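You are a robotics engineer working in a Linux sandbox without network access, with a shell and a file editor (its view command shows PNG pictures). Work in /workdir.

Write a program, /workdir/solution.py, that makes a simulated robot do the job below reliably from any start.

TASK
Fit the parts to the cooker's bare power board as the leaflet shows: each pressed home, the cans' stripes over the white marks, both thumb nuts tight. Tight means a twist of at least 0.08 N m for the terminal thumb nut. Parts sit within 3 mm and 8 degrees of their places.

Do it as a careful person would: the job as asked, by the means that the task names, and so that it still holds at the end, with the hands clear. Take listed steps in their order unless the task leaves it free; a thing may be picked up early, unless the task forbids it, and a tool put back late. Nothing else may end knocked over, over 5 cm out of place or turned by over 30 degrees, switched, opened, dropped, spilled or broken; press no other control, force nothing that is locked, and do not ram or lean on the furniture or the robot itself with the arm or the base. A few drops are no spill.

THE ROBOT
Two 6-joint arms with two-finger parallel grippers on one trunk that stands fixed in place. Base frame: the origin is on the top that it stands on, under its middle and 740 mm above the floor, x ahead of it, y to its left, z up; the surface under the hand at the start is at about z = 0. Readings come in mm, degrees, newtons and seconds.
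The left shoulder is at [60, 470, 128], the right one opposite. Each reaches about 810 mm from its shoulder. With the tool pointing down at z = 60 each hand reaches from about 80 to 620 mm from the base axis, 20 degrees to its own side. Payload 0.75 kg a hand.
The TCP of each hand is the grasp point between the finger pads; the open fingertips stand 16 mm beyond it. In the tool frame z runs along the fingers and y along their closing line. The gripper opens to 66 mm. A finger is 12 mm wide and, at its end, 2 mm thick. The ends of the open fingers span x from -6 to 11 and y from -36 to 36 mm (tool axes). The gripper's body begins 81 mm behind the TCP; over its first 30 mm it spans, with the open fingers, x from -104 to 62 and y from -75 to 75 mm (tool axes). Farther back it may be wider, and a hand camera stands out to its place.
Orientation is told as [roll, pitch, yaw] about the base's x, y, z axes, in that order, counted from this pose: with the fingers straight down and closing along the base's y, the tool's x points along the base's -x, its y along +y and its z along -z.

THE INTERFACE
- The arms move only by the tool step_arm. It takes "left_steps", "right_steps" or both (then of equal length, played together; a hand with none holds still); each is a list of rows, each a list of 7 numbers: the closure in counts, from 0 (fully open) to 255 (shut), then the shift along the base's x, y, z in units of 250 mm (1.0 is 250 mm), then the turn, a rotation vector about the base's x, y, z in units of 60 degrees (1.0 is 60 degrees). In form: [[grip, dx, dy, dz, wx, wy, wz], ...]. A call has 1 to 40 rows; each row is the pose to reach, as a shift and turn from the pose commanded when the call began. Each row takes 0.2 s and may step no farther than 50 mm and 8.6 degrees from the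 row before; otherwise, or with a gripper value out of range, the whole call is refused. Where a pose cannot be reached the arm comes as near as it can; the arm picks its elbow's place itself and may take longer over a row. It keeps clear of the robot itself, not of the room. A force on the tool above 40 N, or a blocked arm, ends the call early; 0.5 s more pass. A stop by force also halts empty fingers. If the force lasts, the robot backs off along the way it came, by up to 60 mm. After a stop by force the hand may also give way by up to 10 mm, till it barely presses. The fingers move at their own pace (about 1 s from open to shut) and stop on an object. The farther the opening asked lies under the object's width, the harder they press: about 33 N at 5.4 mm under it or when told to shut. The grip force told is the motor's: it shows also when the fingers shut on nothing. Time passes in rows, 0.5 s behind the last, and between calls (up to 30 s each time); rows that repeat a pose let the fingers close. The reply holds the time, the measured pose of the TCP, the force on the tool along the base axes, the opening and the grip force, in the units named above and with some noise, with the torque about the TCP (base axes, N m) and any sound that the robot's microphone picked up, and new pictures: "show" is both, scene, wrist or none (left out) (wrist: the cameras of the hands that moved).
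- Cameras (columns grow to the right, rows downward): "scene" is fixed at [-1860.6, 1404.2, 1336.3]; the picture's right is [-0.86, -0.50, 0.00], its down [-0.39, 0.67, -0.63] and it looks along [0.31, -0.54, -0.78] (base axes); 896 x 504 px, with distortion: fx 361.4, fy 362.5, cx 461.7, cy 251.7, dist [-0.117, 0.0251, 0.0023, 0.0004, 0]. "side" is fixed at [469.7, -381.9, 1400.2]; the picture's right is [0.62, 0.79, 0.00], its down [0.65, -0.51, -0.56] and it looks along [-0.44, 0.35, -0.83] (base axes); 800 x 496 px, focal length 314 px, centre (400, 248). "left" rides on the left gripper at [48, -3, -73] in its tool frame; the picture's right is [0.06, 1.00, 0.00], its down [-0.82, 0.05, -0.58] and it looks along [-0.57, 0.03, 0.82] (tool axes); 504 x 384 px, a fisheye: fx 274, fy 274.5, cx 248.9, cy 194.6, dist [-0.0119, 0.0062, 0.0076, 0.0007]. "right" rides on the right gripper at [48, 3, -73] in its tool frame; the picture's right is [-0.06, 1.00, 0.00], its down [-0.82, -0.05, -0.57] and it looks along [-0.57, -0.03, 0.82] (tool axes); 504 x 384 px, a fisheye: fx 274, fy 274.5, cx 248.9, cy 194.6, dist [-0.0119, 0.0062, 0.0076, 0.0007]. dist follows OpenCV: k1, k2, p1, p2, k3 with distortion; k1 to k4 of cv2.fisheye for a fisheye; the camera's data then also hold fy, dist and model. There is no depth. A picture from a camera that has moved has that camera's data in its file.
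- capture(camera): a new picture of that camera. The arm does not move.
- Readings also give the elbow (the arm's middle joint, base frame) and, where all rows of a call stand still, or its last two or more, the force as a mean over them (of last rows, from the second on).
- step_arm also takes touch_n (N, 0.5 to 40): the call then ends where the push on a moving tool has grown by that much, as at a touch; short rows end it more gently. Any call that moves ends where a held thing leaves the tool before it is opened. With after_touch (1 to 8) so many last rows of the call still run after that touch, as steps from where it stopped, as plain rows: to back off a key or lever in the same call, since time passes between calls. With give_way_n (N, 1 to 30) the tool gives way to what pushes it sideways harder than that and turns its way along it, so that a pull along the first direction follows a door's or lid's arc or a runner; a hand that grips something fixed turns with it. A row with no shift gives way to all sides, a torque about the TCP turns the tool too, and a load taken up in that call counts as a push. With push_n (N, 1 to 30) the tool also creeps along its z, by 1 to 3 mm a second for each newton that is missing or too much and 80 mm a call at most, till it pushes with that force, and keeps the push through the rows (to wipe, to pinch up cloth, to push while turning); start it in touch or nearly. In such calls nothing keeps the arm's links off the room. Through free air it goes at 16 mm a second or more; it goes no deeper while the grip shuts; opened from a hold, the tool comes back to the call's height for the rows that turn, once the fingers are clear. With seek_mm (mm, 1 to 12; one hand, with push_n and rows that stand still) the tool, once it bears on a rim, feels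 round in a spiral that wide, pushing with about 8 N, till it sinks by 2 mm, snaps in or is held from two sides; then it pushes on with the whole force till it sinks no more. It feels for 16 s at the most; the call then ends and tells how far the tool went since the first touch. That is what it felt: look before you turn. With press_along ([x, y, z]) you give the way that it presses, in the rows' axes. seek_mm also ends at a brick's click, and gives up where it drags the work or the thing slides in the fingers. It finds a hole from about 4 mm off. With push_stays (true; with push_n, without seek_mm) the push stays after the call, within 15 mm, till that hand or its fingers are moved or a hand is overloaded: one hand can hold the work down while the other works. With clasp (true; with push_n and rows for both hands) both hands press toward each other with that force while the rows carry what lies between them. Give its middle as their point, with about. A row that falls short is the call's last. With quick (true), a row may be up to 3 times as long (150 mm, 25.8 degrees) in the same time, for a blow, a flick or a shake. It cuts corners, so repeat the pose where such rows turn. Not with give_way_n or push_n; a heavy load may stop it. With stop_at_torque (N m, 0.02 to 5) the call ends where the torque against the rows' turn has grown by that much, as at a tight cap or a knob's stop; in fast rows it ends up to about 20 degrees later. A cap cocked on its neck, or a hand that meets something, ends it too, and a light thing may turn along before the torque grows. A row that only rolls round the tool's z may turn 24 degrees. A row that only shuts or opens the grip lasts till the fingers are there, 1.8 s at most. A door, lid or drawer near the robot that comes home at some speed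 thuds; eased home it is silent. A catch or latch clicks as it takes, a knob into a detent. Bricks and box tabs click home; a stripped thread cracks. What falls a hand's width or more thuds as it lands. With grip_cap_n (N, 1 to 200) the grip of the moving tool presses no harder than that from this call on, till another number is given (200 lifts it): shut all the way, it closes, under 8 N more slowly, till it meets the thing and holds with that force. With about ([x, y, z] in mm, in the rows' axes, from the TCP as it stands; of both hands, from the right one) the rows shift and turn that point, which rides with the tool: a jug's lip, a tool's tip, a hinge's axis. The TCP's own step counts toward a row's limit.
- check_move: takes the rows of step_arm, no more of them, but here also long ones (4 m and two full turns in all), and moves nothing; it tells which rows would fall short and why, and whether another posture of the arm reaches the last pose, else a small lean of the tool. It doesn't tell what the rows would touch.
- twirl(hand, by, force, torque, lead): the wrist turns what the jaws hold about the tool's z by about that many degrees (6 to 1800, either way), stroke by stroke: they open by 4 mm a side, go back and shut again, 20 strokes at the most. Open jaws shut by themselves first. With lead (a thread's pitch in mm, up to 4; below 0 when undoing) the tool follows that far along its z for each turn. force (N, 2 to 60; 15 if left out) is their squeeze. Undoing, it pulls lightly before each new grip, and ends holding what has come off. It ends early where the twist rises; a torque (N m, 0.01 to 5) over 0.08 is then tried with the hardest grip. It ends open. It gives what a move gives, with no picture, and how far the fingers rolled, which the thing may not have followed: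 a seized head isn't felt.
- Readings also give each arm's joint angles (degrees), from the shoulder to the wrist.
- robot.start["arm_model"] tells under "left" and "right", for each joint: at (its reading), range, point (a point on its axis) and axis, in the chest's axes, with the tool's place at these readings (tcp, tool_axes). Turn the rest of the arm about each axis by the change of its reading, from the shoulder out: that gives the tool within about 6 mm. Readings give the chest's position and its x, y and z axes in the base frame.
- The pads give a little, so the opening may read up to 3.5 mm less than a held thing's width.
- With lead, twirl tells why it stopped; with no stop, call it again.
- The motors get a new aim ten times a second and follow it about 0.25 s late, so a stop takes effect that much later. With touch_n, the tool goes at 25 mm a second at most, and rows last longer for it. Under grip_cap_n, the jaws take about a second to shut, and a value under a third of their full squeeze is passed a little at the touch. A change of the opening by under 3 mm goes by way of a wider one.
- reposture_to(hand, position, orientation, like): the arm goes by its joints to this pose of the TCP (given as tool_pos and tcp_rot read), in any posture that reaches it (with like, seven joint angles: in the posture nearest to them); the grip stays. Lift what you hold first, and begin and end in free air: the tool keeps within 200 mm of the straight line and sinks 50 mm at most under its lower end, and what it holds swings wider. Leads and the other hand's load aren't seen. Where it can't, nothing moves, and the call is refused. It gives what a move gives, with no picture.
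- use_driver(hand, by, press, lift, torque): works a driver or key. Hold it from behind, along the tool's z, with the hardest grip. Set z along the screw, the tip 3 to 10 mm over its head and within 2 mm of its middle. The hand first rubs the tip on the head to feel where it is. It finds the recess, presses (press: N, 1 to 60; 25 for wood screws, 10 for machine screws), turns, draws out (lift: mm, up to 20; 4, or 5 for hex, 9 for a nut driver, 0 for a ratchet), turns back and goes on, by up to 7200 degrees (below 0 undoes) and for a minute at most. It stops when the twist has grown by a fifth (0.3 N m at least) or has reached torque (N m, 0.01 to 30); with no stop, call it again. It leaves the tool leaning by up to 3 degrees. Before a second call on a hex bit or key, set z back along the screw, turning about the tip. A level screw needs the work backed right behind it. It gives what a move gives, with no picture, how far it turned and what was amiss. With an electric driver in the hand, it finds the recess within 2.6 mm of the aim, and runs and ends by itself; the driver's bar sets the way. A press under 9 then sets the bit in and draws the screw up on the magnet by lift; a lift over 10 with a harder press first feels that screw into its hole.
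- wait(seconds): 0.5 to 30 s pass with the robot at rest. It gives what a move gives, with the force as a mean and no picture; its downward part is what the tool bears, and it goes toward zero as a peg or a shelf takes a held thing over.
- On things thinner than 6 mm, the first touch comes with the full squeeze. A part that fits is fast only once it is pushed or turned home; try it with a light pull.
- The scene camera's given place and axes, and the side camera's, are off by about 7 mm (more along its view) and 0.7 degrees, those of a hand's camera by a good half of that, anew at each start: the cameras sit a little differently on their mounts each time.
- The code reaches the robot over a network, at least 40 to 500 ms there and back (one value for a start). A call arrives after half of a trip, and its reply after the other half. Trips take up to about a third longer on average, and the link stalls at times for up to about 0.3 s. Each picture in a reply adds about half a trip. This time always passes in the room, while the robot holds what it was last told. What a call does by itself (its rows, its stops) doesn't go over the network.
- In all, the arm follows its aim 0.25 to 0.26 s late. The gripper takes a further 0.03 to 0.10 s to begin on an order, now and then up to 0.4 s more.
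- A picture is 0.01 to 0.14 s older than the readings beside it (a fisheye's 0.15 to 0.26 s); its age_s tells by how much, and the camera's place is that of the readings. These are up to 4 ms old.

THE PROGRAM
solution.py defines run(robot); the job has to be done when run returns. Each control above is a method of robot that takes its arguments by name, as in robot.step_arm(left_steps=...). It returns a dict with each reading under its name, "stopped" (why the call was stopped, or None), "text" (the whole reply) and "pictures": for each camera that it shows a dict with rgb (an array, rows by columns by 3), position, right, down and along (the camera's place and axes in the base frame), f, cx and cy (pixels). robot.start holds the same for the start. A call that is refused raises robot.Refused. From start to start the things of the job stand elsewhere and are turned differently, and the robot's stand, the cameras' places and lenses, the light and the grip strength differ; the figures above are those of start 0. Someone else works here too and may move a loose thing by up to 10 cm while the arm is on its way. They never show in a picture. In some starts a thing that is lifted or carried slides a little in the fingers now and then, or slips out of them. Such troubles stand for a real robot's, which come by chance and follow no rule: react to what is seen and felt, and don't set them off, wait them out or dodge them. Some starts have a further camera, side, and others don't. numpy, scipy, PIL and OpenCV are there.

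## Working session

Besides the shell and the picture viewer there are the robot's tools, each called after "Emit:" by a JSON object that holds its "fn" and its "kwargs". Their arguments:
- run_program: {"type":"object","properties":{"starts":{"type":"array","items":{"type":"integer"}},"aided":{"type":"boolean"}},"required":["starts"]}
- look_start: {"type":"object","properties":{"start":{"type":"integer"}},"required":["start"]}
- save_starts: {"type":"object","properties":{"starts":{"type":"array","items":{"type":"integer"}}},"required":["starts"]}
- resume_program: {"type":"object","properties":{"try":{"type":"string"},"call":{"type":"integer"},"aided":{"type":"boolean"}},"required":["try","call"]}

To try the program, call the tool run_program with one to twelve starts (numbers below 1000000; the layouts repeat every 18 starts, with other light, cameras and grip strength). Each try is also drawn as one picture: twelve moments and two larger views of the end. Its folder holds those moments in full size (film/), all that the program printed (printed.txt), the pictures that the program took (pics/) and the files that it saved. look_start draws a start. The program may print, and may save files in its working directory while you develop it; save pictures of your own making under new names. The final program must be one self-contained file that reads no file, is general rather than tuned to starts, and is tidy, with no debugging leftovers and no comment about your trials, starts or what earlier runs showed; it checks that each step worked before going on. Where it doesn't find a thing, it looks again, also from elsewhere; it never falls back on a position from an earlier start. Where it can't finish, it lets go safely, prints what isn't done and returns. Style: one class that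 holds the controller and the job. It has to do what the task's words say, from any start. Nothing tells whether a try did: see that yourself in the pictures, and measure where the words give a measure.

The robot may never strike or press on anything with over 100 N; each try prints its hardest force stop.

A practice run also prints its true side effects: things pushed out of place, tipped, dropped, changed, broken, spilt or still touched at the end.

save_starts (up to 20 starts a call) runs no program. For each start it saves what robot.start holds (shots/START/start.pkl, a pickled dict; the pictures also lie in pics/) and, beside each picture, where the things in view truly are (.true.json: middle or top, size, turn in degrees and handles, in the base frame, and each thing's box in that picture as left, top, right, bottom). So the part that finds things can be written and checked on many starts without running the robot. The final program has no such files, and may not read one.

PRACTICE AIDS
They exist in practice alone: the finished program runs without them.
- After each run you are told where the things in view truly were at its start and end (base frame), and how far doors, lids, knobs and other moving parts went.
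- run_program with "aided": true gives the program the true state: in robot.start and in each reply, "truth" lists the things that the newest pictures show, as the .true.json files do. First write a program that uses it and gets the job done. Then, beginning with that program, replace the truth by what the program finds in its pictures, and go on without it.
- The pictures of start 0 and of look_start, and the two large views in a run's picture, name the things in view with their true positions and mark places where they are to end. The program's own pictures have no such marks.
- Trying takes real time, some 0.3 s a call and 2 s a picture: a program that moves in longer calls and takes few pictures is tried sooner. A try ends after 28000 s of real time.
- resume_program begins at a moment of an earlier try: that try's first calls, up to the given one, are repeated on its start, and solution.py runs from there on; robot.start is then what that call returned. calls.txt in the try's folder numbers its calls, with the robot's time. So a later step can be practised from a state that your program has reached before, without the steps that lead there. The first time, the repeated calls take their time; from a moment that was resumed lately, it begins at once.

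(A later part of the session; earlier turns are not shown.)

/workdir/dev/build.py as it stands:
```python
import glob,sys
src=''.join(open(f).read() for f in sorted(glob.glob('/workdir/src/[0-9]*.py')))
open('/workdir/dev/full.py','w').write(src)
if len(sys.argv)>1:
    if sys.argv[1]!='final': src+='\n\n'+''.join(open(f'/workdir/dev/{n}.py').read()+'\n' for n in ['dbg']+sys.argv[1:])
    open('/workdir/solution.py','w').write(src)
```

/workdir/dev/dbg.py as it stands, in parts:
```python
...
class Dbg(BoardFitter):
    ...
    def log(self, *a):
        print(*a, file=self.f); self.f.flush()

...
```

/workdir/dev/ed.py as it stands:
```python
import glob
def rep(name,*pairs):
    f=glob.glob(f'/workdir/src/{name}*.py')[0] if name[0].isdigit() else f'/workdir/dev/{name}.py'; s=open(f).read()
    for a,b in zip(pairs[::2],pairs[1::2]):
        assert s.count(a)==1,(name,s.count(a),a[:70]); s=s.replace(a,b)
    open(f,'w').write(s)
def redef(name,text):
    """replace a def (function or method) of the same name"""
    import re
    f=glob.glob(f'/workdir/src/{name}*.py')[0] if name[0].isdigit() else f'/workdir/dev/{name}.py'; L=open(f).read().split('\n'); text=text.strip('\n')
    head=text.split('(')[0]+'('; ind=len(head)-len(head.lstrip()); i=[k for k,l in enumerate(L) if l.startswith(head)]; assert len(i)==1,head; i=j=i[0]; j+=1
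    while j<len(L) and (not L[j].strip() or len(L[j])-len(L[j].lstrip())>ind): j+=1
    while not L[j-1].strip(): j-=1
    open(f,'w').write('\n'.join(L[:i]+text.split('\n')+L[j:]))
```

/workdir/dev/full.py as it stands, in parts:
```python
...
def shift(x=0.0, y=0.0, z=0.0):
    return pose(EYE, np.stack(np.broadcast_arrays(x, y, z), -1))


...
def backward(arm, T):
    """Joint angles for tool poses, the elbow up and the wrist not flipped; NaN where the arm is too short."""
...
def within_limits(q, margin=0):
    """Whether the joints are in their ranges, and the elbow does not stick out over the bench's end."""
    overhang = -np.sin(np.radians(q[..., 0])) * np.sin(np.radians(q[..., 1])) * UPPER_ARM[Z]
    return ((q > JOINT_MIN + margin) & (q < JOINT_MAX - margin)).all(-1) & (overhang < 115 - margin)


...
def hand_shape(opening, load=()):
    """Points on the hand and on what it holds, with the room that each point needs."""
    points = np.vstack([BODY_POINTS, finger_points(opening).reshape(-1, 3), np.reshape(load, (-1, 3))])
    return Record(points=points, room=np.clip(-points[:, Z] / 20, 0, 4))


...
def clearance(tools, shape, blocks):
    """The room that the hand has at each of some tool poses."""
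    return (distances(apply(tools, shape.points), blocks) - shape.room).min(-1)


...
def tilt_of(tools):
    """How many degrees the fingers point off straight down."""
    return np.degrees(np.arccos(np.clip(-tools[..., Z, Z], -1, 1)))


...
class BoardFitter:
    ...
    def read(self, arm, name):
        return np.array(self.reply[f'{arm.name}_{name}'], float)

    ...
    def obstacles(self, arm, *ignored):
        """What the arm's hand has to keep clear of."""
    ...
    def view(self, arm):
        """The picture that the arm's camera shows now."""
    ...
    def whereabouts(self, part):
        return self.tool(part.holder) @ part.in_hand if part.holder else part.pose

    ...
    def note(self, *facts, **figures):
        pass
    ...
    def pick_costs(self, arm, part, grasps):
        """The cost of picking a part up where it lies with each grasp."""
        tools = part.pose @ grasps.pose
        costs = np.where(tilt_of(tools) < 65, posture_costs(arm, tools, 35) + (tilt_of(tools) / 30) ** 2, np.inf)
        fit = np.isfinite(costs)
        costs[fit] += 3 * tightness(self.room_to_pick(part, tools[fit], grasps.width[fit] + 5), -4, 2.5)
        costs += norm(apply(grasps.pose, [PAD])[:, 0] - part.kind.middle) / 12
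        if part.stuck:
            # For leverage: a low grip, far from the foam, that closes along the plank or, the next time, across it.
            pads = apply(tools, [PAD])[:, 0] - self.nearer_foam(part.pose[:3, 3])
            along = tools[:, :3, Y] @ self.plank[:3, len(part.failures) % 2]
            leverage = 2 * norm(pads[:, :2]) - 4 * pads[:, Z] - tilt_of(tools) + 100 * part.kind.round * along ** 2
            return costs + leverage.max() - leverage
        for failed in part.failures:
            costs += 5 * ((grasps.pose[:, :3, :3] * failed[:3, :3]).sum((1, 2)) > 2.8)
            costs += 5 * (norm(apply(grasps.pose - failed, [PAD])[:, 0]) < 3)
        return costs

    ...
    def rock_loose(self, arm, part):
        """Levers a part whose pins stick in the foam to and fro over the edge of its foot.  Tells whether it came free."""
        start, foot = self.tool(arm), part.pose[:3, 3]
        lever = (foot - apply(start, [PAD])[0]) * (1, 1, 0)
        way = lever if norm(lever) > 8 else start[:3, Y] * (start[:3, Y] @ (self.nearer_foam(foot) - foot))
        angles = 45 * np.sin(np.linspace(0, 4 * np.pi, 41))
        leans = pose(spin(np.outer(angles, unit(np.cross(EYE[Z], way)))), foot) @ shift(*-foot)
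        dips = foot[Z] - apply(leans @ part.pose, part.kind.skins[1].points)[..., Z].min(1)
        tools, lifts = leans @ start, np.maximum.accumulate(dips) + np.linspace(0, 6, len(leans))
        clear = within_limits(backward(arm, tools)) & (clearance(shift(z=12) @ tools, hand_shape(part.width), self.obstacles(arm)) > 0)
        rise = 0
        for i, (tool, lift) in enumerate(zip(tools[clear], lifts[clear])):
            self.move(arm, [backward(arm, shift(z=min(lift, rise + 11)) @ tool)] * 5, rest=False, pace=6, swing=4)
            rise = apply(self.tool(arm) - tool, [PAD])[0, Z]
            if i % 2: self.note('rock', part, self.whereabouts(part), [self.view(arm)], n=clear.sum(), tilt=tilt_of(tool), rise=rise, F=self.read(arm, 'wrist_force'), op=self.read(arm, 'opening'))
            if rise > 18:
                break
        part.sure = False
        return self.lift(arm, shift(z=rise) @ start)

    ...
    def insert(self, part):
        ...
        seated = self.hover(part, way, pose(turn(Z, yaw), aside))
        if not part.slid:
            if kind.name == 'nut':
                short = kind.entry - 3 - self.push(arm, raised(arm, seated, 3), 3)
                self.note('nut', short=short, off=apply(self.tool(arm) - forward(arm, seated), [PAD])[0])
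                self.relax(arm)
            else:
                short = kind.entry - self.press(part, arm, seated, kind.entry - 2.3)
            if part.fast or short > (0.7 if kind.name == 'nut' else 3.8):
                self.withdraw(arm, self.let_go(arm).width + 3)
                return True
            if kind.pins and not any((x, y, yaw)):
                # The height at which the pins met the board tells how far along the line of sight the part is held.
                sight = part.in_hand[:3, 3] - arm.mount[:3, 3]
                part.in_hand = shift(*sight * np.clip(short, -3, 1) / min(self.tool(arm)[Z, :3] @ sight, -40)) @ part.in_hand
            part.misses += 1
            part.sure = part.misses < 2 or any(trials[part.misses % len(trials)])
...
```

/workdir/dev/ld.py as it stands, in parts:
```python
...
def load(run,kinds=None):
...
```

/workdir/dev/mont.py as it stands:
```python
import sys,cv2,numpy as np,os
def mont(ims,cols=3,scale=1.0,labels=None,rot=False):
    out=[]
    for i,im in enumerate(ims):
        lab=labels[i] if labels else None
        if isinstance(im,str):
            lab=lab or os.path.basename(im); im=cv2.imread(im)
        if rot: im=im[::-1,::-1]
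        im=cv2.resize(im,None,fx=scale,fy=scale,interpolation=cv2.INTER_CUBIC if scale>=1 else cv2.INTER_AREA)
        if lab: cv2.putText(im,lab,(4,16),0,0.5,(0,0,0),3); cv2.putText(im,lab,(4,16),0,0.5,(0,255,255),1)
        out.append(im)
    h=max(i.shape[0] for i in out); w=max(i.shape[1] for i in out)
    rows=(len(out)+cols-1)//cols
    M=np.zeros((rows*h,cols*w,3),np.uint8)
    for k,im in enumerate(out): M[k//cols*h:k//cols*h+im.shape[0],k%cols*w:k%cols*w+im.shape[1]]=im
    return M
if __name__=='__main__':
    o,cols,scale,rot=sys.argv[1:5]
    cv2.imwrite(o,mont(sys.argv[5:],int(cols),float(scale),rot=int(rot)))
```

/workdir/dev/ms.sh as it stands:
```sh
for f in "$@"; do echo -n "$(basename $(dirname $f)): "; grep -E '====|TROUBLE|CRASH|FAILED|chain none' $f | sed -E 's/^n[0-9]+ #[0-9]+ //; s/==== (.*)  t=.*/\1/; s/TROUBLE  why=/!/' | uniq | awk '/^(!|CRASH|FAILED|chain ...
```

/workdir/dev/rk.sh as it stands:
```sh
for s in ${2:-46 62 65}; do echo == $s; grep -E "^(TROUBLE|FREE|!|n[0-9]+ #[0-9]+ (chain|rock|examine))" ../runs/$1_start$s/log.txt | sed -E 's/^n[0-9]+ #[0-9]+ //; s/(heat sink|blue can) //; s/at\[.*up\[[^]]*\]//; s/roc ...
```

```bash
cd /workdir/dev; bash rk.sh 024 "62 65" 44
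```

```text
== 62
chain L 10.1 (w12 t0 p[0.0 0.0 3.5]) picktilt 1 stuck=True
 TRUE[3.5 -4.3 -0.3] tilt 10 tilt=14.4 rise=2.1 F=[1.0 5.7 11.6] op=12.0
! #21 l pick/rock_loose left hand out of reach, approached as far as the arm can: row 27 (row 27: the arm woul
 TRUE[5.5 4.6 -6.9] tilt 41 tilt=36.8 rise=11.5 F=[-1.1 -1.3 -2.3] op=8.3
! #25 l pick/rock_loose left hand out of reach, approached as far as the arm can: row 2 (row 2: the arm would 
! #28 l pick/rock_loose stopped in row 10 (left hand): the force on the tool passed its limit at 40 N (the rea
TROUBLE the left the fingers
chain L 26.3 (w12 t45 p[0.0 0.0 10.0]) picktilt 4 stuck=True
 TRUE[3.7 -4.0 1.6] tilt 45 tilt=9.9 rise=4.3 F=[-2.9 2.7 -3.8] op=11.0
 TRUE[3.7 -3.8 1.3] tilt 52 tilt=32.3 rise=7.3 F=[-7.4 5.3 0.3] op=11.0
 TRUE[4.3 -3.7 1.3] tilt 57 tilt=40.9 rise=8.8 F=[-8.4 5.8 0.3] op=11.0
 TRUE[3.5 -4.0 0.8] tilt 52 tilt=32.3 rise=4.9 F=[6.8 -4.6 -2.5] op=11.0
 TRUE[3.9 -3.2 0.8] tilt 45 tilt=9.9 rise=7.2 F=[5.8 -6.8 -0.2] op=11.0
 TRUE[3.5 -3.4 0.8] tilt 47 tilt=18.0 rise=7.3 F=[2.8 -5.9 0.0] op=11.0
 TRUE[3.8 -2.5 0.2] tilt 57 tilt=40.4 rise=8.8 F=[2.0 0.4 1.0] op=11.0
 TRUE[4.0 -3.4 1.0] tilt 62 tilt=49.0 rise=8.4 F=[1.1 -2.5 -1.2] op=11.0
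 TRUE[3.7 -2.8 0.2] tilt 56 tilt=40.4 rise=6.8 F=[-1.3 0.5 -5.3] op=11.0
 TRUE[4.0 -3.4 0.8] tilt 47 tilt=18.0 rise=8.2 F=[-2.3 3.9 -2.6] op=11.0
 TRUE[4.3 -3.5 0.9] tilt 45 tilt=9.9 rise=9.0 F=[-2.5 4.2 -0.4] op=11.0
 TRUE[3.9 -4.1 0.7] tilt 52 tilt=32.3 rise=10.9 F=[-7.4 6.2 0.4] op=11.0
 TRUE[3.8 -3.6 1.5] tilt 57 tilt=40.9 rise=11.5 F=[-5.5 4.0 0.6] op=11.0
 TRUE[4.0 -3.2 1.1] tilt 52 tilt=32.3 rise=9.6 F=[8.3 -6.9 -2.4] op=11.0
 TRUE[4.1 -3.6 0.9] tilt 45 tilt=9.9 rise=9.1 F=[6.5 -7.3 -0.5] op=11.0
 TRUE[4.1 -3.4 0.8] tilt 47 tilt=18.0 rise=10.3 F=[2.4 -4.3 1.7] op=11.0
 TRUE[4.7 -2.7 0.7] tilt 57 tilt=40.4 rise=11.2 F=[1.4 -1.8 1.0] op=11.0
 TRUE[4.4 -2.8 0.1] tilt 62 tilt=49.0 rise=12.3 F=[2.5 2.3 1.0] op=11.0
 TRUE[4.0 -3.2 0.9] tilt 57 tilt=40.4 rise=10.1 F=[0.5 5.1 -4.6] op=11.0
 TRUE[3.6 -3.5 1.0] tilt 47 tilt=18.0 rise=11.1 F=[-2.6 1.6 -2.5] op=11.0
FREE False
examine d[-1.4 2.0 1.0] r[0.2 0.1 0.1] TRUE[0.6 -2.8 -0.2] tilt 21 sure=False slid=False sc=[62.8 70.9]
== 65
chain R 10.8 (w12 t0 p[0.0 0.0 3.5]) picktilt 1 stuck=True
 TRUE[1.0 1.9 0.1] tilt 13 tilt=14.6 rise=1.8 F=[-3.4 -3.5 -2.4] op=10.8
 TRUE[1.0 0.6 -0.4] tilt 34 tilt=37.1 rise=4.4 F=[-2.6 -4.3 -0.6] op=11.2
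 TRUE[1.0 1.0 -0.7] tilt 43 tilt=45.7 rise=5.4 F=[-0.2 1.3 -1.2] op=11.2
 TRUE[0.9 0.4 -0.3] tilt 37 tilt=37.1 rise=5.3 F=[5.3 12.7 -1.0] op=10.8
 TRUE[1.0 1.2 -1.6] tilt 15 tilt=14.6 rise=5.4 F=[2.6 5.6 -1.3] op=10.8
 TRUE[1.2 2.1 -1.5] tilt 12 tilt=13.2 rise=4.3 F=[3.3 -0.1 -3.8] op=10.8
 TRUE[1.5 2.7 -1.1] tilt 34 tilt=35.7 rise=2.9 F=[0.3 -5.1 -3.2] op=10.8
 TRUE[1.4 3.0 -0.4] tilt 41 tilt=44.3 rise=2.7 F=[0.6 -4.8 -4.8] op=11.2
 TRUE[1.4 2.5 -1.1] tilt 34 tilt=35.7 rise=3.8 F=[-1.4 -4.3 -3.6] op=10.8
 TRUE[1.1 2.3 -1.1] tilt 13 tilt=13.2 rise=5.8 F=[-4.5 -2.5 -10.4] op=10.8
 TRUE[0.8 1.0 -1.1] tilt 14 tilt=14.6 rise=8.9 F=[-1.8 -2.7 -1.4] op=10.8
 TRUE[1.4 1.5 -0.7] tilt 36 tilt=37.1 rise=9.8 F=[-4.0 -5.5 -0.1] op=10.8
 TRUE[1.3 0.4 -0.4] tilt 45 tilt=45.7 rise=11.2 F=[-2.5 -2.7 0.4] op=10.8
 TRUE[1.3 0.3 -1.3] tilt 37 tilt=37.1 rise=7.4 F=[3.8 8.7 -2.5] op=10.8
 TRUE[1.3 1.4 -1.7] tilt 15 tilt=14.6 rise=8.5 F=[5.0 4.4 2.5] op=10.8
 TRUE[1.5 2.5 -1.0] tilt 12 tilt=13.2 rise=6.8 F=[5.0 -4.7 4.0] op=10.8
 TRUE[1.5 2.5 -1.1] tilt 33 tilt=35.7 rise=4.8 F=[-1.7 -14.1 -1.0] op=10.8
 TRUE[0.7 3.4 -0.7] tilt 42 tilt=44.3 rise=7.1 F=[0.6 -8.9 -0.7] op=10.8
 TRUE[1.0 2.6 -0.6] tilt 34 tilt=35.7 rise=7.3 F=[2.7 -8.0 -3.6] op=10.8
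 TRUE[1.2 2.3 -1.0] tilt 13 tilt=13.2 rise=9.7 F=[-4.6 -4.2 -3.6] op=10.8
FREE False
examine d[-0.6 1.4 -1.4] r[-0.0 -0.2 0.1] TRUE[0.3 1.7 -0.4] tilt 55 sure=False slid=False sc=[59.7 77.8]
```

```bash
cd /workdir/runs; grep -E "^  #(1[89]|2[0-9]) " 024_start62/log.txt | sed -E 's/run2\///; s/pick.//' | grep -v "view/view" | cut -c1-330; cd ../dev; cat > /tmp/q.py <<'E'
from ld import *
f=open('/workdir/runs/024_start62/log.pkl','rb'); n=0
while n<29:
    k,t,x=pickle.load(f)
    if k=='call':
        n+=1
        if n>17: print(n,x[2]['left_joint angles'])
E
cp /tmp/q.py q.py; python3 q.py
```

```text
  #19 37s l rock_loose [182.9, 241.3, 46.1] [30.1, -1.4, -171.3] F [4.0, 9.3, 12.2] op 12.5 32.6  
  #20 45s l rock_loose [189.9, 244.6, 47.5] [-33.1, -11.4, -8.8] F [9.6, 6.8, 9.3] op 11.4 33.1  
  #21 51s l rock_loose [187.4, 242.7, 50.1] [-5.8, 37.4, 87.6] F [6.3, 0.2, 7.7] op 8.3 33.0  left hand out of reach, approached as far as the arm can: row 27 (row 27: the arm would meet the robot's body; short by 0.0 mm and 4.0 degrees)
  #22 52s l rock_loose/relax/resync [187.6, 242.7, 50.1] [-5.7, 37.4, 88.0] F [-0.9, -2.1, -1.4] op 8.3 33.4  
  #23 53s r rock_loose/relax/resync [324.3, -429.7, 213.7] [0.4, 2.1, -11.6] F [-1.9, -0.1, -4.5] op 65.9 0.1  
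  #25 55s l rock_loose [188.0, 243.1, 50.3] [-3.1, 37.6, 92.2] F [-1.4, 1.4, -0.6] op 8.3 33.0  left hand out of reach, approached as far as the arm can: row 2 (row 2: the arm would meet the robot's body; short by 1.0 mm and 4.0 degrees)
  #26 56s l rock_loose/relax/resync [188.0, 243.1, 50.4] [-3.0, 37.6, 92.4] F [-0.9, 1.0, 2.2] op 8.3 33.4  
  #27 56s r rock_loose/relax/resync [324.5, -429.7, 214.3] [0.4, 2.0, -11.6] F [-0.5, -0.6, -1.6] op 65.9 0.1  
  #28 59s l rock_loose [182.5, 240.3, 51.7] [-21.7, 30.9, 57.3] F [1.4, 1.5, 5.2] op 0.0 25.4  stopped in row 10 (left hand): the force on the tool passed its limit at 40 N (the readings are from after the stop); the commanded pose is now the measured one
  #29 60s l rock_loose/relax/resync [181.3, 240.3, 51.4] [-21.4, 31.0, 57.4] F [0.0, 0.1, -0.1] op 0.0 25.8  
18 [56.5, -14.5, 0.0, 146.1, 16.9, 33.7, -127.9]
19 [49.1, -19.0, 0.0, 154.0, 41.6, 25.3, -156.8]
20 [44.5, -19.6, 0.0, 156.5, 56.5, 24.7, -16.4]
21 [43.3, -20.1, 0.0, 157.9, 65.1, 25.4, 76.5]
22 [43.3, -20.2, 0.0, 157.9, 65.1, 25.4, 76.7]
23 [43.3, -20.2, 0.0, 157.9, 64.9, 25.4, 76.8]
24 [43.3, -20.2, 0.0, 157.9, 64.8, 25.5, 76.9]
25 [43.2, -20.2, 0.0, 157.9, 64.8, 25.5, 80.4]
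26 [43.2, -20.2, 0.0, 157.8, 64.8, 25.5, 80.6]
27 [43.2, -20.2, 0.0, 157.8, 64.8, 25.5, 80.6]
28 [44.4, -20.3, 0.0, 157.3, 62.1, 26.4, 54.5]
29 [44.5, -20.3, 0.0, 157.3, 61.8, 26.6, 55.0]
```

```bash
cd /workdir/dev; cat > p.py <<'E'
from ed import *
rep('60','''        clear = within_limits(backward(arm, tools)) & (clearance(shift(z=12) @ tools, hand_shape(part.width), self.obstacles(arm)) > 0)
        rise = 0
''','''        q, rise = backward(arm, tools), 0
        clear = (within_limits(q) & (abs(q - q[0]).max(1) < 100)
                 & (clearance(shift(z=12) @ tools, hand_shape(part.width), self.obstacles(arm)) > 0))
''', "if i % 2: self.note", "if i % 5 == 0: self.note")
rep('58','''            return costs + leverage.max() - leverage
''','''            return costs + leverage.max() - leverage + abs(backward(arm, tools)[:, 5]) / 8
''')
E
python3 p.py; python3 build.py e8
```

```text
(no output)
```

Emit:
{"fn": "run_program", "kwargs": {"starts": [46,62], "aided": true}}

```text
start 46: the program ran to its end; ended at 79 s after 40 calls; force stops 0; side effects: pb sink is still touched; picture: runs/025_start46/film.png
truly, at the start (base frame, mm): power transistor middle [178.0, -250.0, 29.0], turned -90.0 degrees; bridge rectifier middle [288.0, -190.0, 29.0], turned -90.0 degrees; finned heat sink middle [381.0, 189.0, 30.0], turned -20.0 degrees; black box capacitor middle [366.0, -327.0, 13.0], turned 1.0 degrees; blue box capacitor middle [295.0, 298.0, 11.0], turned -180.0 degrees; ring choke middle [131.0, -285.0, 19.0], turned -171.0 degrees; yellow box capacitor middle [219.0, -311.0, 19.0], turned -85.0 degrees; disc varistor middle [233.0, 225.0, 27.0], turned -90.0 degrees; brown can capacitor middle [265.0, -362.0, 8.0], turned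 -100.0 degrees; small transformer middle [412.0, 43.0, 12.0], turned -162.0 degrees; blue can capacitor middle [439.0, -85.0, 6.0], turned -38.0 degrees; spring clip middle [144.0, -35.0, 26.0], turned -90.0 degrees; spring clip middle [144.0, -85.0, 26.0], turned -90.0 degrees; terminal thumb nut middle [226.0, 190.0, 27.0], turned 41.0 degrees; terminal thumb nut middle [228.0, -272.0, 27.0], turned 162.0 degrees; ceramic fuse middle [143.0, 35.0, 25.0], turned -90.0 degrees
truly, at the end (base frame, mm): finned heat sink middle [263.0, 57.0, 221.0], turned 74.0 degrees; blue box capacitor middle [291.0, 303.0, 11.0], turned -177.0 degrees; ring choke middle [131.0, -285.0, 19.0], turned -170.0 degrees; yellow box capacitor middle [219.0, -310.0, 19.0], turned -85.0 degrees; small transformer middle [412.0, 43.0, 12.0], turned -162.0 degrees; blue can capacitor middle [88.0, 151.0, 6.0], turned -174.0 degrees; blue can capacitor middle [439.0, -85.0, 6.0], turned -38.0 degrees; round buzzer middle [100.0, 84.0, 6.0], turned -49.0 degrees; spring clip middle [142.0, -35.0, 26.0], turned -89.0 degrees; spring clip middle [142.0, -85.0, 26.0], turned -89.0 degrees; terminal thumb nut middle [221.0, 191.0, 27.0], turned 42.0 degrees; ceramic fuse middle [140.0, 35.0, 25.0], turned -89.0 degrees; circuit board holder middle [260.0, -14.0, 38.0], turned -89.0 degrees; circuit job board middle [255.0, -14.0, 16.0], turned -89.0 degrees; power board leaflet middle [571.0, 7.0, 133.0], turned -90.0 degrees

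start 62: the program ran to its end; ended at 114 s after 60 calls; force stops 0; side effects: pb can is still touched; picture: runs/025_start62/film.png
truly, at the start (base frame, mm): power transistor middle [178.0, -200.0, 29.0], turned -90.0 degrees; bridge rectifier middle [288.0, -140.0, 29.0], turned -90.0 degrees; finned heat sink middle [121.0, 222.0, 21.0], turned 88.0 degrees; black box capacitor middle [427.0, 100.0, 17.0], turned -99.0 degrees; blue box capacitor middle [326.0, 324.0, 19.0], turned -169.0 degrees; yellow box capacitor middle [427.0, -175.0, 7.0], turned -80.0 degrees; disc varistor middle [233.0, 275.0, 27.0], turned -90.0 degrees; brown can capacitor middle [412.0, -6.0, 8.0], turned -144.0 degrees; small transformer middle [206.0, 375.0, 12.0], turned -59.0 degrees; blue can capacitor middle [183.0, 238.0, 28.0], turned -60.0 degrees; round buzzer middle [419.0, -105.0, 7.0], turned -175.0 degrees; spring clip middle [144.0, 15.0, 26.0], turned -90.0 degrees; spring clip middle [144.0, -35.0, 26.0], turned -90.0 degrees; terminal thumb nut middle [367.0, 219.0, 27.0], turned 180.0 degrees; terminal thumb nut middle [217.0, -223.0, 27.0], turned 159.0 degrees; ceramic fuse middle [143.0, 85.0, 25.0], turned -90.0 degrees
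truly, at the end (base frame, mm): bridge rectifier middle [288.0, -140.0, 29.0], turned -90.0 degrees; finned heat sink middle [121.0, 222.0, 21.0], turned 88.0 degrees; black box capacitor middle [427.0, 100.0, 17.0], turned -99.0 degrees; blue box capacitor middle [326.0, 324.0, 19.0], turned -169.0 degrees; yellow box capacitor middle [427.0, -175.0, 7.0], turned -80.0 degrees; disc varistor middle [233.0, 275.0, 27.0], turned -90.0 degrees; brown can capacitor middle [412.0, -6.0, 8.0], turned -144.0 degrees; small transformer middle [206.0, 375.0, 12.0], turned -59.0 degrees; blue can capacitor middle [264.0, 75.0, 211.0], turned -14.0 degrees; round buzzer middle [419.0, -105.0, 7.0], turned -175.0 degrees; spring clip middle [144.0, 15.0, 26.0], turned -90.0 degrees; spring clip middle [144.0, -35.0, 26.0], turned -90.0 degrees; terminal thumb nut middle [367.0, 219.0, 27.0], turned 180.0 degrees; ceramic fuse middle [143.0, 85.0, 25.0], turned -90.0 degrees; circuit board holder middle [263.0, 35.0, 38.0], turned -90.0 degrees; circuit job board middle [258.0, 35.0, 16.0], turned -90.0 degrees
```

```bash
cd /workdir/dev; bash rk.sh 025 "46 62" 44
```

```text
== 46
chain LRL 27.3 (w30 t0 p[24.0 0.0 5.0]) (w24 t90 p[31.0 0.0 12.0]) (w30 t15 p[-5.5 0.0 20.5]) picktilt 2 stuck
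 TRUE[7.8 -2.8 1.2] tilt 1 tilt=1.5 rise=0.1 F=[1.0 -0.1 -1.1] op=29.4
 TRUE[4.9 -2.6 12.2] tilt 3 tilt=44.3 rise=-6.2 F=[12.7 -11.1 -13.2] op=29.4
 TRUE[9.0 -3.8 -8.1] tilt 2 tilt=1.5 rise=13.8 F=[-17.9 14.0 -6.9] op=29.2
FREE True
examine d[1.4 1.3 -7.3] r[-0.2 -3.4 -0.5] TRUE[7.1 -2.3 -0.9] tilt 52 sure=False slid=True sc=[160.2 51.3]
== 62
chain L 18.9 (w12 t0 p[0.0 0.0 3.5]) picktilt 1 stuck=True
 TRUE[3.2 -3.8 1.2] tilt 0 tilt=1.0 rise=-0.0 F=[-1.0 -0.3 -1.1] op=11.5
 TRUE[3.1 -4.2 -0.0] tilt 29 tilt=27.3 rise=5.9 F=[-0.1 2.1 2.6] op=11.2
 TRUE[2.3 -2.9 0.3] tilt 34 tilt=35.4 rise=10.0 F=[-3.3 8.9 -0.3] op=11.0
 TRUE[3.1 -3.9 -0.0] tilt 15 tilt=14.8 rise=8.4 F=[3.3 -7.4 1.5] op=11.0
 TRUE[2.5 -4.8 -0.2] tilt 15 tilt=14.8 rise=8.6 F=[-1.5 1.5 -0.9] op=11.0
 TRUE[2.6 -3.1 0.2] tilt 35 tilt=35.4 rise=12.1 F=[-2.0 5.7 -0.9] op=11.0
FREE False
examine d[-1.2 -2.3 -1.6] r[0.1 -0.1 0.2] TRUE[1.3 -2.7 -1.0] tilt 66 sure=False slid=False sc=[55.9 76.9]
```

```bash
cd /workdir/dev; cat > p.py <<'E'
from ed import *
rep('60',"if part.fast or short > (0.7 if kind.name == 'nut' else 3.8):","if part.fast or (0.7 if kind.name == 'nut' else 3.8) < short < kind.entry + 4:",
'''            if i % 5 == 0: self.note('rock', part, self.whereabouts(part), [self.view(arm)], n=clear.sum(), tilt=tilt_of(tool), rise=rise, F=self.read(arm, 'wrist_force'), op=self.read(arm, 'opening'))
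''','', 'for i, (tool, lift) in enumerate(zip(tools[clear], lifts[clear])):','for tool, lift in zip(tools[clear], lifts[clear]):')
E
python3 p.py; python3 build.py e0; (timeout 400 python3 mock.py "range(26,29)" "range(18)" fast >/dev/null 2>/tmp/err; tail -3 /tmp/err; bash ms.sh ../runs/m_start2[678]/log.txt | cut -c1-200 | tail -12)
```

```text
m_start26: 
m_start27: 
m_start28: 
```

Emit:
{"fn": "run_program", "kwargs": {"starts": [72,73,74,75,76,77,78,79,80], "aided": true}}

```text
start 72: the program ran to its end; ended at 2818 s after 1230 calls; force stops 0; side effects: none; picture: runs/026_start72/film.png
truly, at the start (base frame, mm): power transistor middle [178.0, -250.0, 29.0], turned -90.0 degrees; bridge rectifier middle [288.0, -190.0, 29.0], turned -90.0 degrees; finned heat sink middle [161.0, 297.0, 20.0], turned -141.0 degrees; black box capacitor middle [373.0, -355.0, 9.0], turned -104.0 degrees; blue box capacitor middle [120.0, 218.0, 19.0], turned -24.0 degrees; ring choke middle [282.0, -327.0, 13.0], turned 90.0 degrees; yellow box capacitor middle [130.0, -331.0, 13.0], turned 115.0 degrees; disc varistor middle [233.0, 225.0, 27.0], turned -90.0 degrees; brown can capacitor middle [444.0, 7.0, 8.0], turned 1.0 degrees; small transformer middle [104.0, 85.0, 12.0], turned -95.0 degrees; blue can capacitor middle [216.0, -149.0, 18.0], turned 112.0 degrees; blue can capacitor middle [230.0, -338.0, 6.0], turned -101.0 degrees; round buzzer middle [437.0, -121.0, 7.0], turned -75.0 degrees; spring clip middle [144.0, -35.0, 26.0], turned -90.0 degrees; spring clip middle [144.0, -85.0, 26.0], turned -90.0 degrees; terminal thumb nut middle [225.0, 191.0, 27.0], turned -56.0 degrees
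truly, at the end (base frame, mm): finned heat sink middle [310.0, -45.0, 51.0], turned -90.0 degrees; black box capacitor middle [313.0, 30.0, 52.0], turned 90.0 degrees; blue box capacitor middle [277.0, 30.0, 51.0], turned 90.0 degrees; ring choke middle [295.0, 72.0, 56.0], turned -90.0 degrees; yellow box capacitor middle [245.0, 63.0, 50.0], turned 90.0 degrees; disc varistor middle [211.0, 14.0, 48.0], turned -90.0 degrees; brown can capacitor middle [243.0, 17.0, 51.0], turned -90.0 degrees; small transformer middle [249.0, -21.0, 47.0], turned 90.0 degrees; blue can capacitor middle [213.0, -23.0, 49.0], turned -90.0 degrees; blue can capacitor middle [213.0, -55.0, 49.0], turned -90.0 degrees; terminal thumb nut middle [218.0, -102.0, 62.0], turned -137.0 degrees; ceramic fuse middle [211.0, 58.0, 49.0], turned -90.0 degrees; supply job board middle [463.0, 415.0, -169.0], turned -90.0 degrees; circuit board holder middle [263.0, -15.0, 38.0], turned -90.0 degrees

start 73: the program ran to its end; ended at 4249 s after 1980 calls; force stops 0; side effects: none; picture: runs/026_start73/film.png
truly, at the start (base frame, mm): bridge rectifier middle [238.0, -140.0, 29.0], turned -90.0 degrees; finned heat sink middle [51.0, 334.0, 16.0], turned -143.0 degrees; black box capacitor middle [360.0, -265.0, 13.0], turned 88.0 degrees; blue box capacitor middle [326.0, 172.0, 19.0], turned -155.0 degrees; ring choke middle [75.0, -301.0, 7.0], turned 73.0 degrees; yellow box capacitor middle [400.0, -34.0, 7.0], turned -122.0 degrees; disc varistor middle [183.0, 275.0, 27.0], turned -90.0 degrees; blue can capacitor middle [155.0, 318.0, 18.0], turned -176.0 degrees; blue can capacitor middle [320.0, -255.0, 18.0], turned 151.0 degrees; round buzzer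 middle [395.0, 162.0, 7.0], turned -98.0 degrees; terminal thumb nut middle [288.0, 227.0, 27.0], turned -13.0 degrees; terminal thumb nut middle [164.0, -200.0, 27.0], turned 63.0 degrees; power board leaflet middle [523.0, 91.0, 133.0], turned -90.0 degrees; circuit board holder middle [213.0, 35.0, 38.0], turned -90.0 degrees; circuit job board middle [208.0, 35.0, 16.0], turned -90.0 degrees
truly, at the end (base frame, mm): bridge rectifier middle [242.0, -13.0, 50.0], turned 90.0 degrees; finned heat sink middle [8.0, 288.0, 15.0], turned -164.0 degrees; black box capacitor middle [360.0, -265.0, 13.0], turned 88.0 degrees; blue box capacitor middle [326.0, 172.0, 19.0], turned -155.0 degrees; ring choke middle [75.0, -301.0, 7.0], turned 73.0 degrees; yellow box capacitor middle [400.0, -34.0, 7.0], turned -122.0 degrees; small transformer middle [199.0, 29.0, 47.0], turned 90.0 degrees; spring clip middle [243.0, -13.0, 58.0], turned -90.0 degrees; terminal thumb nut middle [221.0, -52.0, 62.0], turned 43.0 degrees; power board leaflet middle [533.0, 93.0, 133.0], turned -89.0 degrees; circuit board holder middle [213.0, 35.0, 38.0], turned -90.0 degrees
Setback: the left hand missed the heat sink.
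Setback: the heat sink left the fingers.
Setback: the heat sink was not found.
Setback: the heat sink was not found.
Setback: the heat sink was not found.
Setback: the heat sink was not found.
Setback: the heat sink was not found.
Setback: the heat sink was not found.
Setback: the left hand missed the clip.
Setback: the left hand missed the clip.
Setback: the brown can was not found.
Setback: the brown can was not found.
Setback: the brown can was not found.
Setback: the brown can was not found.
Setback: the brown can was not found.

start 74: the program ran to its end; ended at 4001 s after 1721 calls; force stops 1, the hardest at 49 N; side effects: none; picture: runs/026_start74/film.png
truly, at the start (base frame, mm): power transistor middle [178.0, -200.0, 29.0], turned -90.0 degrees; bridge rectifier middle [288.0, -140.0, 29.0], turned -90.0 degrees; finned heat sink middle [432.0, 129.0, 22.0], turned -69.0 degrees; black box capacitor middle [299.0, -306.0, 9.0], turned -174.0 degrees; blue box capacitor middle [134.0, 235.0, 19.0], turned 90.0 degrees; ring choke middle [392.0, 28.0, 19.0], turned -120.0 degrees; yellow box capacitor middle [392.0, -157.0, 19.0], turned -155.0 degrees; disc varistor middle [233.0, 275.0, 27.0], turned -90.0 degrees; brown can capacitor middle [242.0, -290.0, 8.0], turned -72.0 degrees; small transformer middle [77.0, 271.0, 12.0], turned -131.0 degrees; blue can capacitor middle [108.0, 164.0, 6.0], turned -4.0 degrees; blue can capacitor middle [111.0, -265.0, 6.0], turned -164.0 degrees; round buzzer middle [164.0, 353.0, 7.0], turned 117.0 degrees; spring clip middle [144.0, 15.0, 26.0], turned -90.0 degrees; spring clip middle [144.0, -35.0, 26.0], turned -90.0 degrees; terminal thumb nut middle [219.0, 242.0, 27.0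], turned -8.0 degrees
truly, at the end (base frame, mm): finned heat sink middle [432.0, 129.0, 22.0], turned -69.0 degrees; black box capacitor middle [299.0, -306.0, 9.0], turned -174.0 degrees; blue box capacitor middle [134.0, 234.0, 19.0], turned 90.0 degrees; ring choke middle [391.0, 25.0, 19.0], turned -118.0 degrees; yellow box capacitor middle [245.0, 113.0, 50.0], turned 90.0 degrees; disc varistor middle [211.0, 63.0, 48.0], turned -90.0 degrees; brown can capacitor middle [243.0, 67.0, 52.0], turned -90.0 degrees; small transformer middle [248.0, 29.0, 47.0], turned 90.0 degrees; blue can capacitor middle [213.0, 27.0, 49.0], turned -90.0 degrees; spring clip middle [391.0, -334.0, 8.0], turned -157.0 degrees; ceramic fuse middle [211.0, 107.0, 49.0], turned 90.0 degrees; power board leaflet middle [554.0, 127.0, 133.0], turned -90.0 degrees; supply job board middle [463.0, 465.0, -169.0], turned -90.0 degrees; circuit board holder middle [263.0, 35.0, 38.0], turned -90.0 degrees; circuit job board middle [258.0, 35.0, 16.0], turned -90.0 degrees
Setback: the right hand missed the heat sink.
Setback: no grasp reaches the heat sink.
Setback: no grasp reaches the heat sink.
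Setback: no grasp reaches the heat sink.
Setback: no grasp reaches the heat sink.
Setback: no grasp reaches the heat sink.
Setback: no grasp reaches the heat sink.
Setback: no grasp reaches the heat sink.
Setback: no grasp reaches the heat sink.
Setback: no grasp reaches the heat sink.
Setback: no grasp reaches the heat sink.
Setback: no grasp reaches the heat sink.
Setback: the left hand missed the blue can.
Setback: the blue can left the fingers.
Setback: the right hand missed the blue can.
Setback: the right hand missed the blue can.
Setback: the right hand missed the blue can.
Setback: the right hand missed the blue can.
Setback: the right hand missed the blue can.
Setback: the right hand missed the blue can.
Setback: the right hand missed the blue can.
Setback: the right hand missed the blue can.
Setback: the right hand missed the blue can.

start 75: the program ran to its end; ended at 2730 s after 1149 calls; force stops 0; side effects: none; picture: runs/026_start75/film.png
truly, at the start (base frame, mm): power transistor middle [128.0, -200.0, 29.0], turned -90.0 degrees; bridge rectifier middle [238.0, -140.0, 29.0], turned -90.0 degrees; finned heat sink middle [208.0, 343.0, 21.0], turned 53.0 degrees; black box capacitor middle [306.0, -37.0, 24.0], turned 91.0 degrees; blue box capacitor middle [284.0, 321.0, 19.0], turned 179.0 degrees; ring choke middle [390.0, -49.0, 7.0], turned -116.0 degrees; yellow box capacitor middle [314.0, -320.0, 7.0], turned -161.0 degrees; disc varistor middle [183.0, 275.0, 27.0], turned -90.0 degrees; brown can capacitor middle [378.0, -139.0, 8.0], turned -142.0 degrees; small transformer middle [341.0, 178.0, 24.0], turned 91.0 degrees; blue can capacitor middle [294.0, 169.0, 18.0], turned -179.0 degrees; round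 buzzer middle [372.0, 142.0, 7.0], turned 179.0 degrees; terminal thumb nut middle [192.0, 232.0, 27.0], turned 82.0 degrees; terminal thumb nut middle [293.0, -218.0, 27.0], turned -115.0 degrees; power board leaflet middle [520.0, 42.0, 133.0], turned -93.0 degrees; circuit board holder middle [213.0, 35.0, 38.0], turned -90.0 degrees
truly, at the end (base frame, mm): bridge rectifier middle [241.0, -13.0, 50.0], turned -90.0 degrees; finned heat sink middle [259.0, 5.0, 51.0], turned -90.0 degrees; black box capacitor middle [263.0, 80.0, 52.0], turned -90.0 degrees; blue box capacitor middle [227.0, 80.0, 51.0], turned 90.0 degrees; ring choke middle [244.0, 122.0, 56.0], turned 90.0 degrees; yellow box capacitor middle [195.0, 113.0, 50.0], turned 90.0 degrees; disc varistor middle [161.0, 64.0, 48.0], turned -90.0 degrees; brown can capacitor middle [193.0, 67.0, 52.0], turned -90.0 degrees; small transformer middle [199.0, 29.0, 47.0], turned 90.0 degrees; blue can capacitor middle [162.0, 27.0, 49.0], turned -90.0 degrees; blue can capacitor middle [162.0, -5.0, 49.0], turned -90.0 degrees; round buzzer middle [200.0, -8.0, 44.0], turned 90.0 degrees; spring clip middle [243.0, -13.0, 60.0], turned -90.0 degrees; spring clip middle [243.0, 27.0, 60.0], turned -90.0 degrees; terminal thumb nut middle [220.0, -52.0, 62.0], turned 53.0 degrees; terminal thumb nut middle [168.0, -52.0, 62.0], turned -3.0 degrees

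start 76: the program ran to its end; ended at 3063 s after 1407 calls; force stops 0; side effects: none; picture: runs/026_start76/film.png
truly, at the start (base frame, mm): power transistor middle [128.0, -200.0, 29.0], turned -90.0 degrees; bridge rectifier middle [238.0, -140.0, 29.0], turned -90.0 degrees; finned heat sink middle [37.0, 157.0, 15.0], turned -99.0 degrees; black box capacitor middle [376.0, -84.0, 18.0], turned -45.0 degrees; blue box capacitor middle [349.0, 87.0, 19.0], turned 144.0 degrees; ring choke middle [275.0, -292.0, 7.0], turned -179.0 degrees; yellow box capacitor middle [77.0, -258.0, 19.0], turned -136.0 degrees; disc varistor middle [183.0, 275.0, 27.0], turned -90.0 degrees; brown can capacitor middle [379.0, -50.0, 8.0], turned 145.0 degrees; small transformer middle [381.0, 110.0, 8.0], turned 77.0 degrees; blue can capacitor middle [249.0, 418.0, 6.0], turned -79.0 degrees; blue can capacitor middle [362.0, 1.0, 6.0], turned 91.0 degrees; round buzzer middle [152.0, 171.0, 19.0], turned -178.0 degrees; spring clip middle [94.0, -35.0, 26.0], turned -90.0 degrees; terminal thumb nut middle [288.0, 205.0, 27.0], turned 83.0 degrees; terminal thumb nut middle [300.0, -169.0, 27.0], turned 54.0 degrees
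truly, at the end (base frame, mm): finned heat sink middle [260.0, 5.0, 51.0], turned -90.0 degrees; black box capacitor middle [263.0, 80.0, 53.0], turned 90.0 degrees; blue box capacitor middle [227.0, 80.0, 51.0], turned 90.0 degrees; ring choke middle [245.0, 122.0, 57.0], turned -90.0 degrees; yellow box capacitor middle [195.0, 114.0, 50.0], turned 90.0 degrees; disc varistor middle [161.0, 64.0, 48.0], turned 90.0 degrees; brown can capacitor middle [193.0, 67.0, 51.0], turned -90.0 degrees; small transformer middle [199.0, 29.0, 48.0], turned 90.0 degrees; blue can capacitor middle [163.0, 27.0, 49.0], turned -90.0 degrees; blue can capacitor middle [163.0, -5.0, 50.0], turned -90.0 degrees; round buzzer middle [201.0, -8.0, 44.0], turned -90.0 degrees; terminal thumb nut middle [221.0, -52.0, 62.0], turned -69.0 degrees; terminal thumb nut middle [169.0, -52.0, 62.0], turned -158.0 degrees; ceramic fuse middle [161.0, 108.0, 49.0], turned -90.0 degrees; power board leaflet middle [505.0, 110.0, 133.0], turned -91.0 degrees; circuit board holder middle [213.0, 35.0, 38.0], turned -90.0 degrees
Setback: the nut left the fingers.
Setback: the right hand missed the transformer.
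Setback: the right hand missed the transformer.
Setback: the right hand missed the transformer.
Setback: the right hand missed the transformer.
Setback: the right hand missed the transformer.

start 77: the program ran to its end; ended at 2793 s after 1171 calls; force stops 0; side effects: none; picture: runs/026_start77/film.png
truly, at the start (base frame, mm): power transistor middle [228.0, -200.0, 29.0], turned -90.0 degrees; bridge rectifier middle [338.0, -140.0, 29.0], turned -90.0 degrees; finned heat sink middle [167.0, 204.0, 22.0], turned 6.0 degrees; black box capacitor middle [486.0, -238.0, 9.0], turned 64.0 degrees; blue box capacitor middle [471.0, 287.0, 7.0], turned 152.0 degrees; ring choke middle [501.0, 71.0, 7.0], turned -174.0 degrees; yellow box capacitor middle [395.0, -257.0, 19.0], turned -109.0 degrees; disc varistor middle [283.0, 275.0, 27.0], turned -90.0 degrees; brown can capacitor middle [474.0, -181.0, 8.0], turned 66.0 degrees; small transformer middle [225.0, 375.0, 12.0], turned 162.0 degrees; blue can capacitor middle [437.0, 0.0, 18.0], turned 8.0 degrees; blue can capacitor middle [231.0, -247.0, 18.0], turned 135.0 degrees; round buzzer middle [436.0, -35.0, 21.0], turned 129.0 degrees; spring clip middle [194.0, 15.0, 26.0], turned -90.0 degrees; spring clip middle [194.0, -35.0, 26.0], turned -90.0 degrees; terminal thumb nut middle [310.0, 258.0, 27.0], turned -109.0 degrees
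truly, at the end (base frame, mm): power transistor middle [341.0, 27.0, 50.0], turned 90.0 degrees; finned heat sink middle [359.0, 5.0, 51.0], turned -90.0 degrees; black box capacitor middle [362.0, 80.0, 52.0], turned 90.0 degrees; blue box capacitor middle [326.0, 80.0, 51.0], turned -90.0 degrees; ring choke middle [345.0, 122.0, 56.0], turned -90.0 degrees; yellow box capacitor middle [295.0, 113.0, 50.0], turned 90.0 degrees; disc varistor middle [260.0, 64.0, 48.0], turned 90.0 degrees; brown can capacitor middle [292.0, 67.0, 51.0], turned -90.0 degrees; small transformer middle [298.0, 29.0, 48.0], turned 90.0 degrees; blue can capacitor middle [262.0, 27.0, 49.0], turned -90.0 degrees; blue can capacitor middle [262.0, -6.0, 49.0], turned -90.0 degrees; round buzzer middle [301.0, -8.0, 44.0], turned 73.0 degrees; terminal thumb nut middle [268.0, -52.0, 62.0], turned -157.0 degrees; terminal thumb nut middle [320.0, -52.0, 62.0], turned 84.0 degrees; ceramic fuse middle [261.0, 107.0, 50.0], turned 90.0 degrees; circuit board holder middle [312.0, 35.0, 38.0], turned -90.0 degrees

start 78: the program ran to its end; ended at 2970 s after 1295 calls; force stops 0; side effects: none; picture: runs/026_start78/film.png
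truly, at the start (base frame, mm): power transistor middle [178.0, -250.0, 29.0], turned -90.0 degrees; bridge rectifier middle [288.0, -190.0, 29.0], turned -90.0 degrees; finned heat sink middle [417.0, 46.0, 23.0], turned -131.0 degrees; black box capacitor middle [375.0, -358.0, 9.0], turned 9.0 degrees; blue box capacitor middle [409.0, 215.0, 15.0], turned -98.0 degrees; ring choke middle [136.0, -270.0, 19.0], turned -92.0 degrees; yellow box capacitor middle [174.0, -333.0, 12.0], turned 66.0 degrees; disc varistor middle [233.0, 225.0, 27.0], turned -90.0 degrees; brown can capacitor middle [305.0, -359.0, 8.0], turned 148.0 degrees; small transformer middle [215.0, 308.0, 10.0], turned -28.0 degrees; blue can capacitor middle [145.0, 154.0, 20.0], turned -101.0 degrees; blue can capacitor middle [397.0, -208.0, 18.0], turned -171.0 degrees; round buzzer middle [268.0, 307.0, 7.0], turned 117.0 degrees; spring clip middle [144.0, -35.0, 26.0], turned -90.0 degrees; spring clip middle [144.0, -85.0, 26.0], turned -90.0 degrees; terminal thumb nut middle [279.0, 241.0, 27.0], turned -47.0 degrees
truly, at the end (base frame, mm): finned heat sink middle [310.0, -44.0, 51.0], turned -90.0 degrees; black box capacitor middle [313.0, 30.0, 52.0], turned -90.0 degrees; blue box capacitor middle [277.0, 31.0, 51.0], turned 90.0 degrees; ring choke middle [295.0, 72.0, 56.0], turned 90.0 degrees; yellow box capacitor middle [245.0, 64.0, 50.0], turned 90.0 degrees; disc varistor middle [211.0, 13.0, 48.0], turned 90.0 degrees; brown can capacitor middle [243.0, 17.0, 51.0], turned -90.0 degrees; small transformer middle [249.0, -20.0, 47.0], turned -90.0 degrees; blue can capacitor middle [213.0, -55.0, 49.0], turned -90.0 degrees; blue can capacitor middle [213.0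, -22.0, 49.0], turned -90.0 degrees; terminal thumb nut middle [219.0, -101.0, 62.0], turned 177.0 degrees; ceramic fuse middle [211.0, 58.0, 50.0], turned -90.0 degrees; power board leaflet middle [552.0, -82.0, 133.0], turned -89.0 degrees
Setback: the right hand missed the transformer.

start 79: the program ran to its end; ended at 2739 s after 1165 calls; force stops 0; side effects: none; picture: runs/026_start79/film.png
truly, at the start (base frame, mm): power transistor middle [228.0, -200.0, 29.0], turned -90.0 degrees; bridge rectifier middle [338.0, -140.0, 29.0], turned -90.0 degrees; finned heat sink middle [462.0, 79.0, 17.0], turned -97.0 degrees; black box capacitor middle [287.0, -223.0, 31.0], turned -76.0 degrees; blue box capacitor middle [227.0, 359.0, 12.0], turned -126.0 degrees; ring choke middle [288.0, -291.0, 7.0], turned -10.0 degrees; yellow box capacitor middle [130.0, -156.0, 15.0], turned 168.0 degrees; disc varistor middle [283.0, 275.0, 27.0], turned -90.0 degrees; brown can capacitor middle [206.0, -319.0, 8.0], turned 81.0 degrees; small transformer middle [461.0, 308.0, 12.0], turned -109.0 degrees; blue can capacitor middle [474.0, 284.0, 6.0], turned -150.0 degrees; blue can capacitor middle [183.0, 208.0, 18.0], turned 92.0 degrees; round buzzer middle [205.0, 153.0, 21.0], turned 41.0 degrees; spring clip middle [194.0, 15.0, 26.0], turned -90.0 degrees; spring clip middle [194.0, -35.0, 26.0], turned -90.0 degrees; terminal thumb nut middle [376.0, 265.0, 27.0], turned -154.0 degrees
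truly, at the end (base frame, mm): power transistor middle [342.0, 27.0, 50.0], turned -90.0 degrees; bridge rectifier middle [341.0, -13.0, 50.0], turned 90.0 degrees; finned heat sink middle [359.0, 5.0, 51.0], turned -90.0 degrees; black box capacitor middle [363.0, 79.0, 53.0], turned -90.0 degrees; blue box capacitor middle [327.0, 79.0, 51.0], turned 90.0 degrees; ring choke middle [345.0, 122.0, 56.0], turned 90.0 degrees; yellow box capacitor middle [295.0, 113.0, 50.0], turned 90.0 degrees; disc varistor middle [261.0, 63.0, 48.0], turned 90.0 degrees; brown can capacitor middle [293.0, 67.0, 51.0], turned -90.0 degrees; small transformer middle [299.0, 29.0, 47.0], turned 90.0 degrees; blue can capacitor middle [264.0, 27.0, 49.0], turned -64.0 degrees; blue can capacitor middle [262.0, -6.0, 49.0], turned -90.0 degrees; round buzzer middle [300.0, -7.0, 44.0], turned -90.0 degrees; spring clip middle [343.0, -13.0, 60.0], turned 89.0 degrees; spring clip middle [343.0, 27.0, 60.0], turned -90.0 degrees; terminal thumb nut middle [268.0, -52.0, 62.0], turned -171.0 degrees

start 80: the program ran to its end; ended at 3158 s after 1353 calls; force stops 0; side effects: none; picture: runs/026_start80/film.png
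truly, at the start (base frame, mm): power transistor middle [178.0, -200.0, 29.0], turned -90.0 degrees; bridge rectifier middle [288.0, -140.0, 29.0], turned -90.0 degrees; finned heat sink middle [121.0, 222.0, 21.0], turned 88.0 degrees; black box capacitor middle [427.0, 100.0, 17.0], turned -99.0 degrees; blue box capacitor middle [326.0, 324.0, 19.0], turned -169.0 degrees; ring choke middle [73.0, -344.0, 15.0], turned 137.0 degrees; yellow box capacitor middle [427.0, -175.0, 7.0], turned -80.0 degrees; disc varistor middle [233.0, 275.0, 27.0], turned -90.0 degrees; brown can capacitor middle [412.0, -6.0, 8.0], turned -144.0 degrees; small transformer middle [206.0, 375.0, 12.0], turned -59.0 degrees; blue can capacitor middle [183.0, 238.0, 28.0], turned -60.0 degrees; round buzzer middle [419.0, -105.0, 7.0], turned -175.0 degrees; spring clip middle [144.0, 15.0, 26.0], turned -90.0 degrees; spring clip middle [144.0, -35.0, 26.0], turned -90.0 degrees; terminal thumb nut middle [367.0, 219.0, 27.0], turned 180.0 degrees; terminal thumb nut middle [217.0, -223.0, 27.0], turned 159.0 degrees
truly, at the end (base frame, mm): power transistor middle [292.0, 27.0, 50.0], turned 90.0 degrees; bridge rectifier middle [292.0, -14.0, 50.0], turned 90.0 degrees; finned heat sink middle [309.0, 4.0, 51.0], turned -90.0 degrees; black box capacitor middle [313.0, 79.0, 53.0], turned 90.0 degrees; blue box capacitor middle [277.0, 79.0, 51.0], turned -90.0 degrees; ring choke middle [295.0, 121.0, 57.0], turned 90.0 degrees; yellow box capacitor middle [245.0, 113.0, 50.0], turned -90.0 degrees; disc varistor middle [211.0, 63.0, 48.0], turned 90.0 degrees; brown can capacitor middle [243.0, 67.0, 51.0], turned -90.0 degrees; small transformer middle [248.0, 29.0,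 47.0], turned 90.0 degrees; blue can capacitor middle [212.0, 27.0, 49.0], turned -90.0 degrees; blue can capacitor middle [212.0, -6.0, 49.0], turned -90.0 degrees; round buzzer middle [250.0, -9.0, 44.0], turned -90.0 degrees; spring clip middle [293.0, -14.0, 60.0], turned -90.0 degrees; spring clip middle [293.0, 26.0, 60.0], turned -90.0 degrees; terminal thumb nut middle [270.0, -52.0, 62.0], turned 63.0 degrees
Setback: the left hand missed the blue can.
Setback: the left hand missed the brown can.
```

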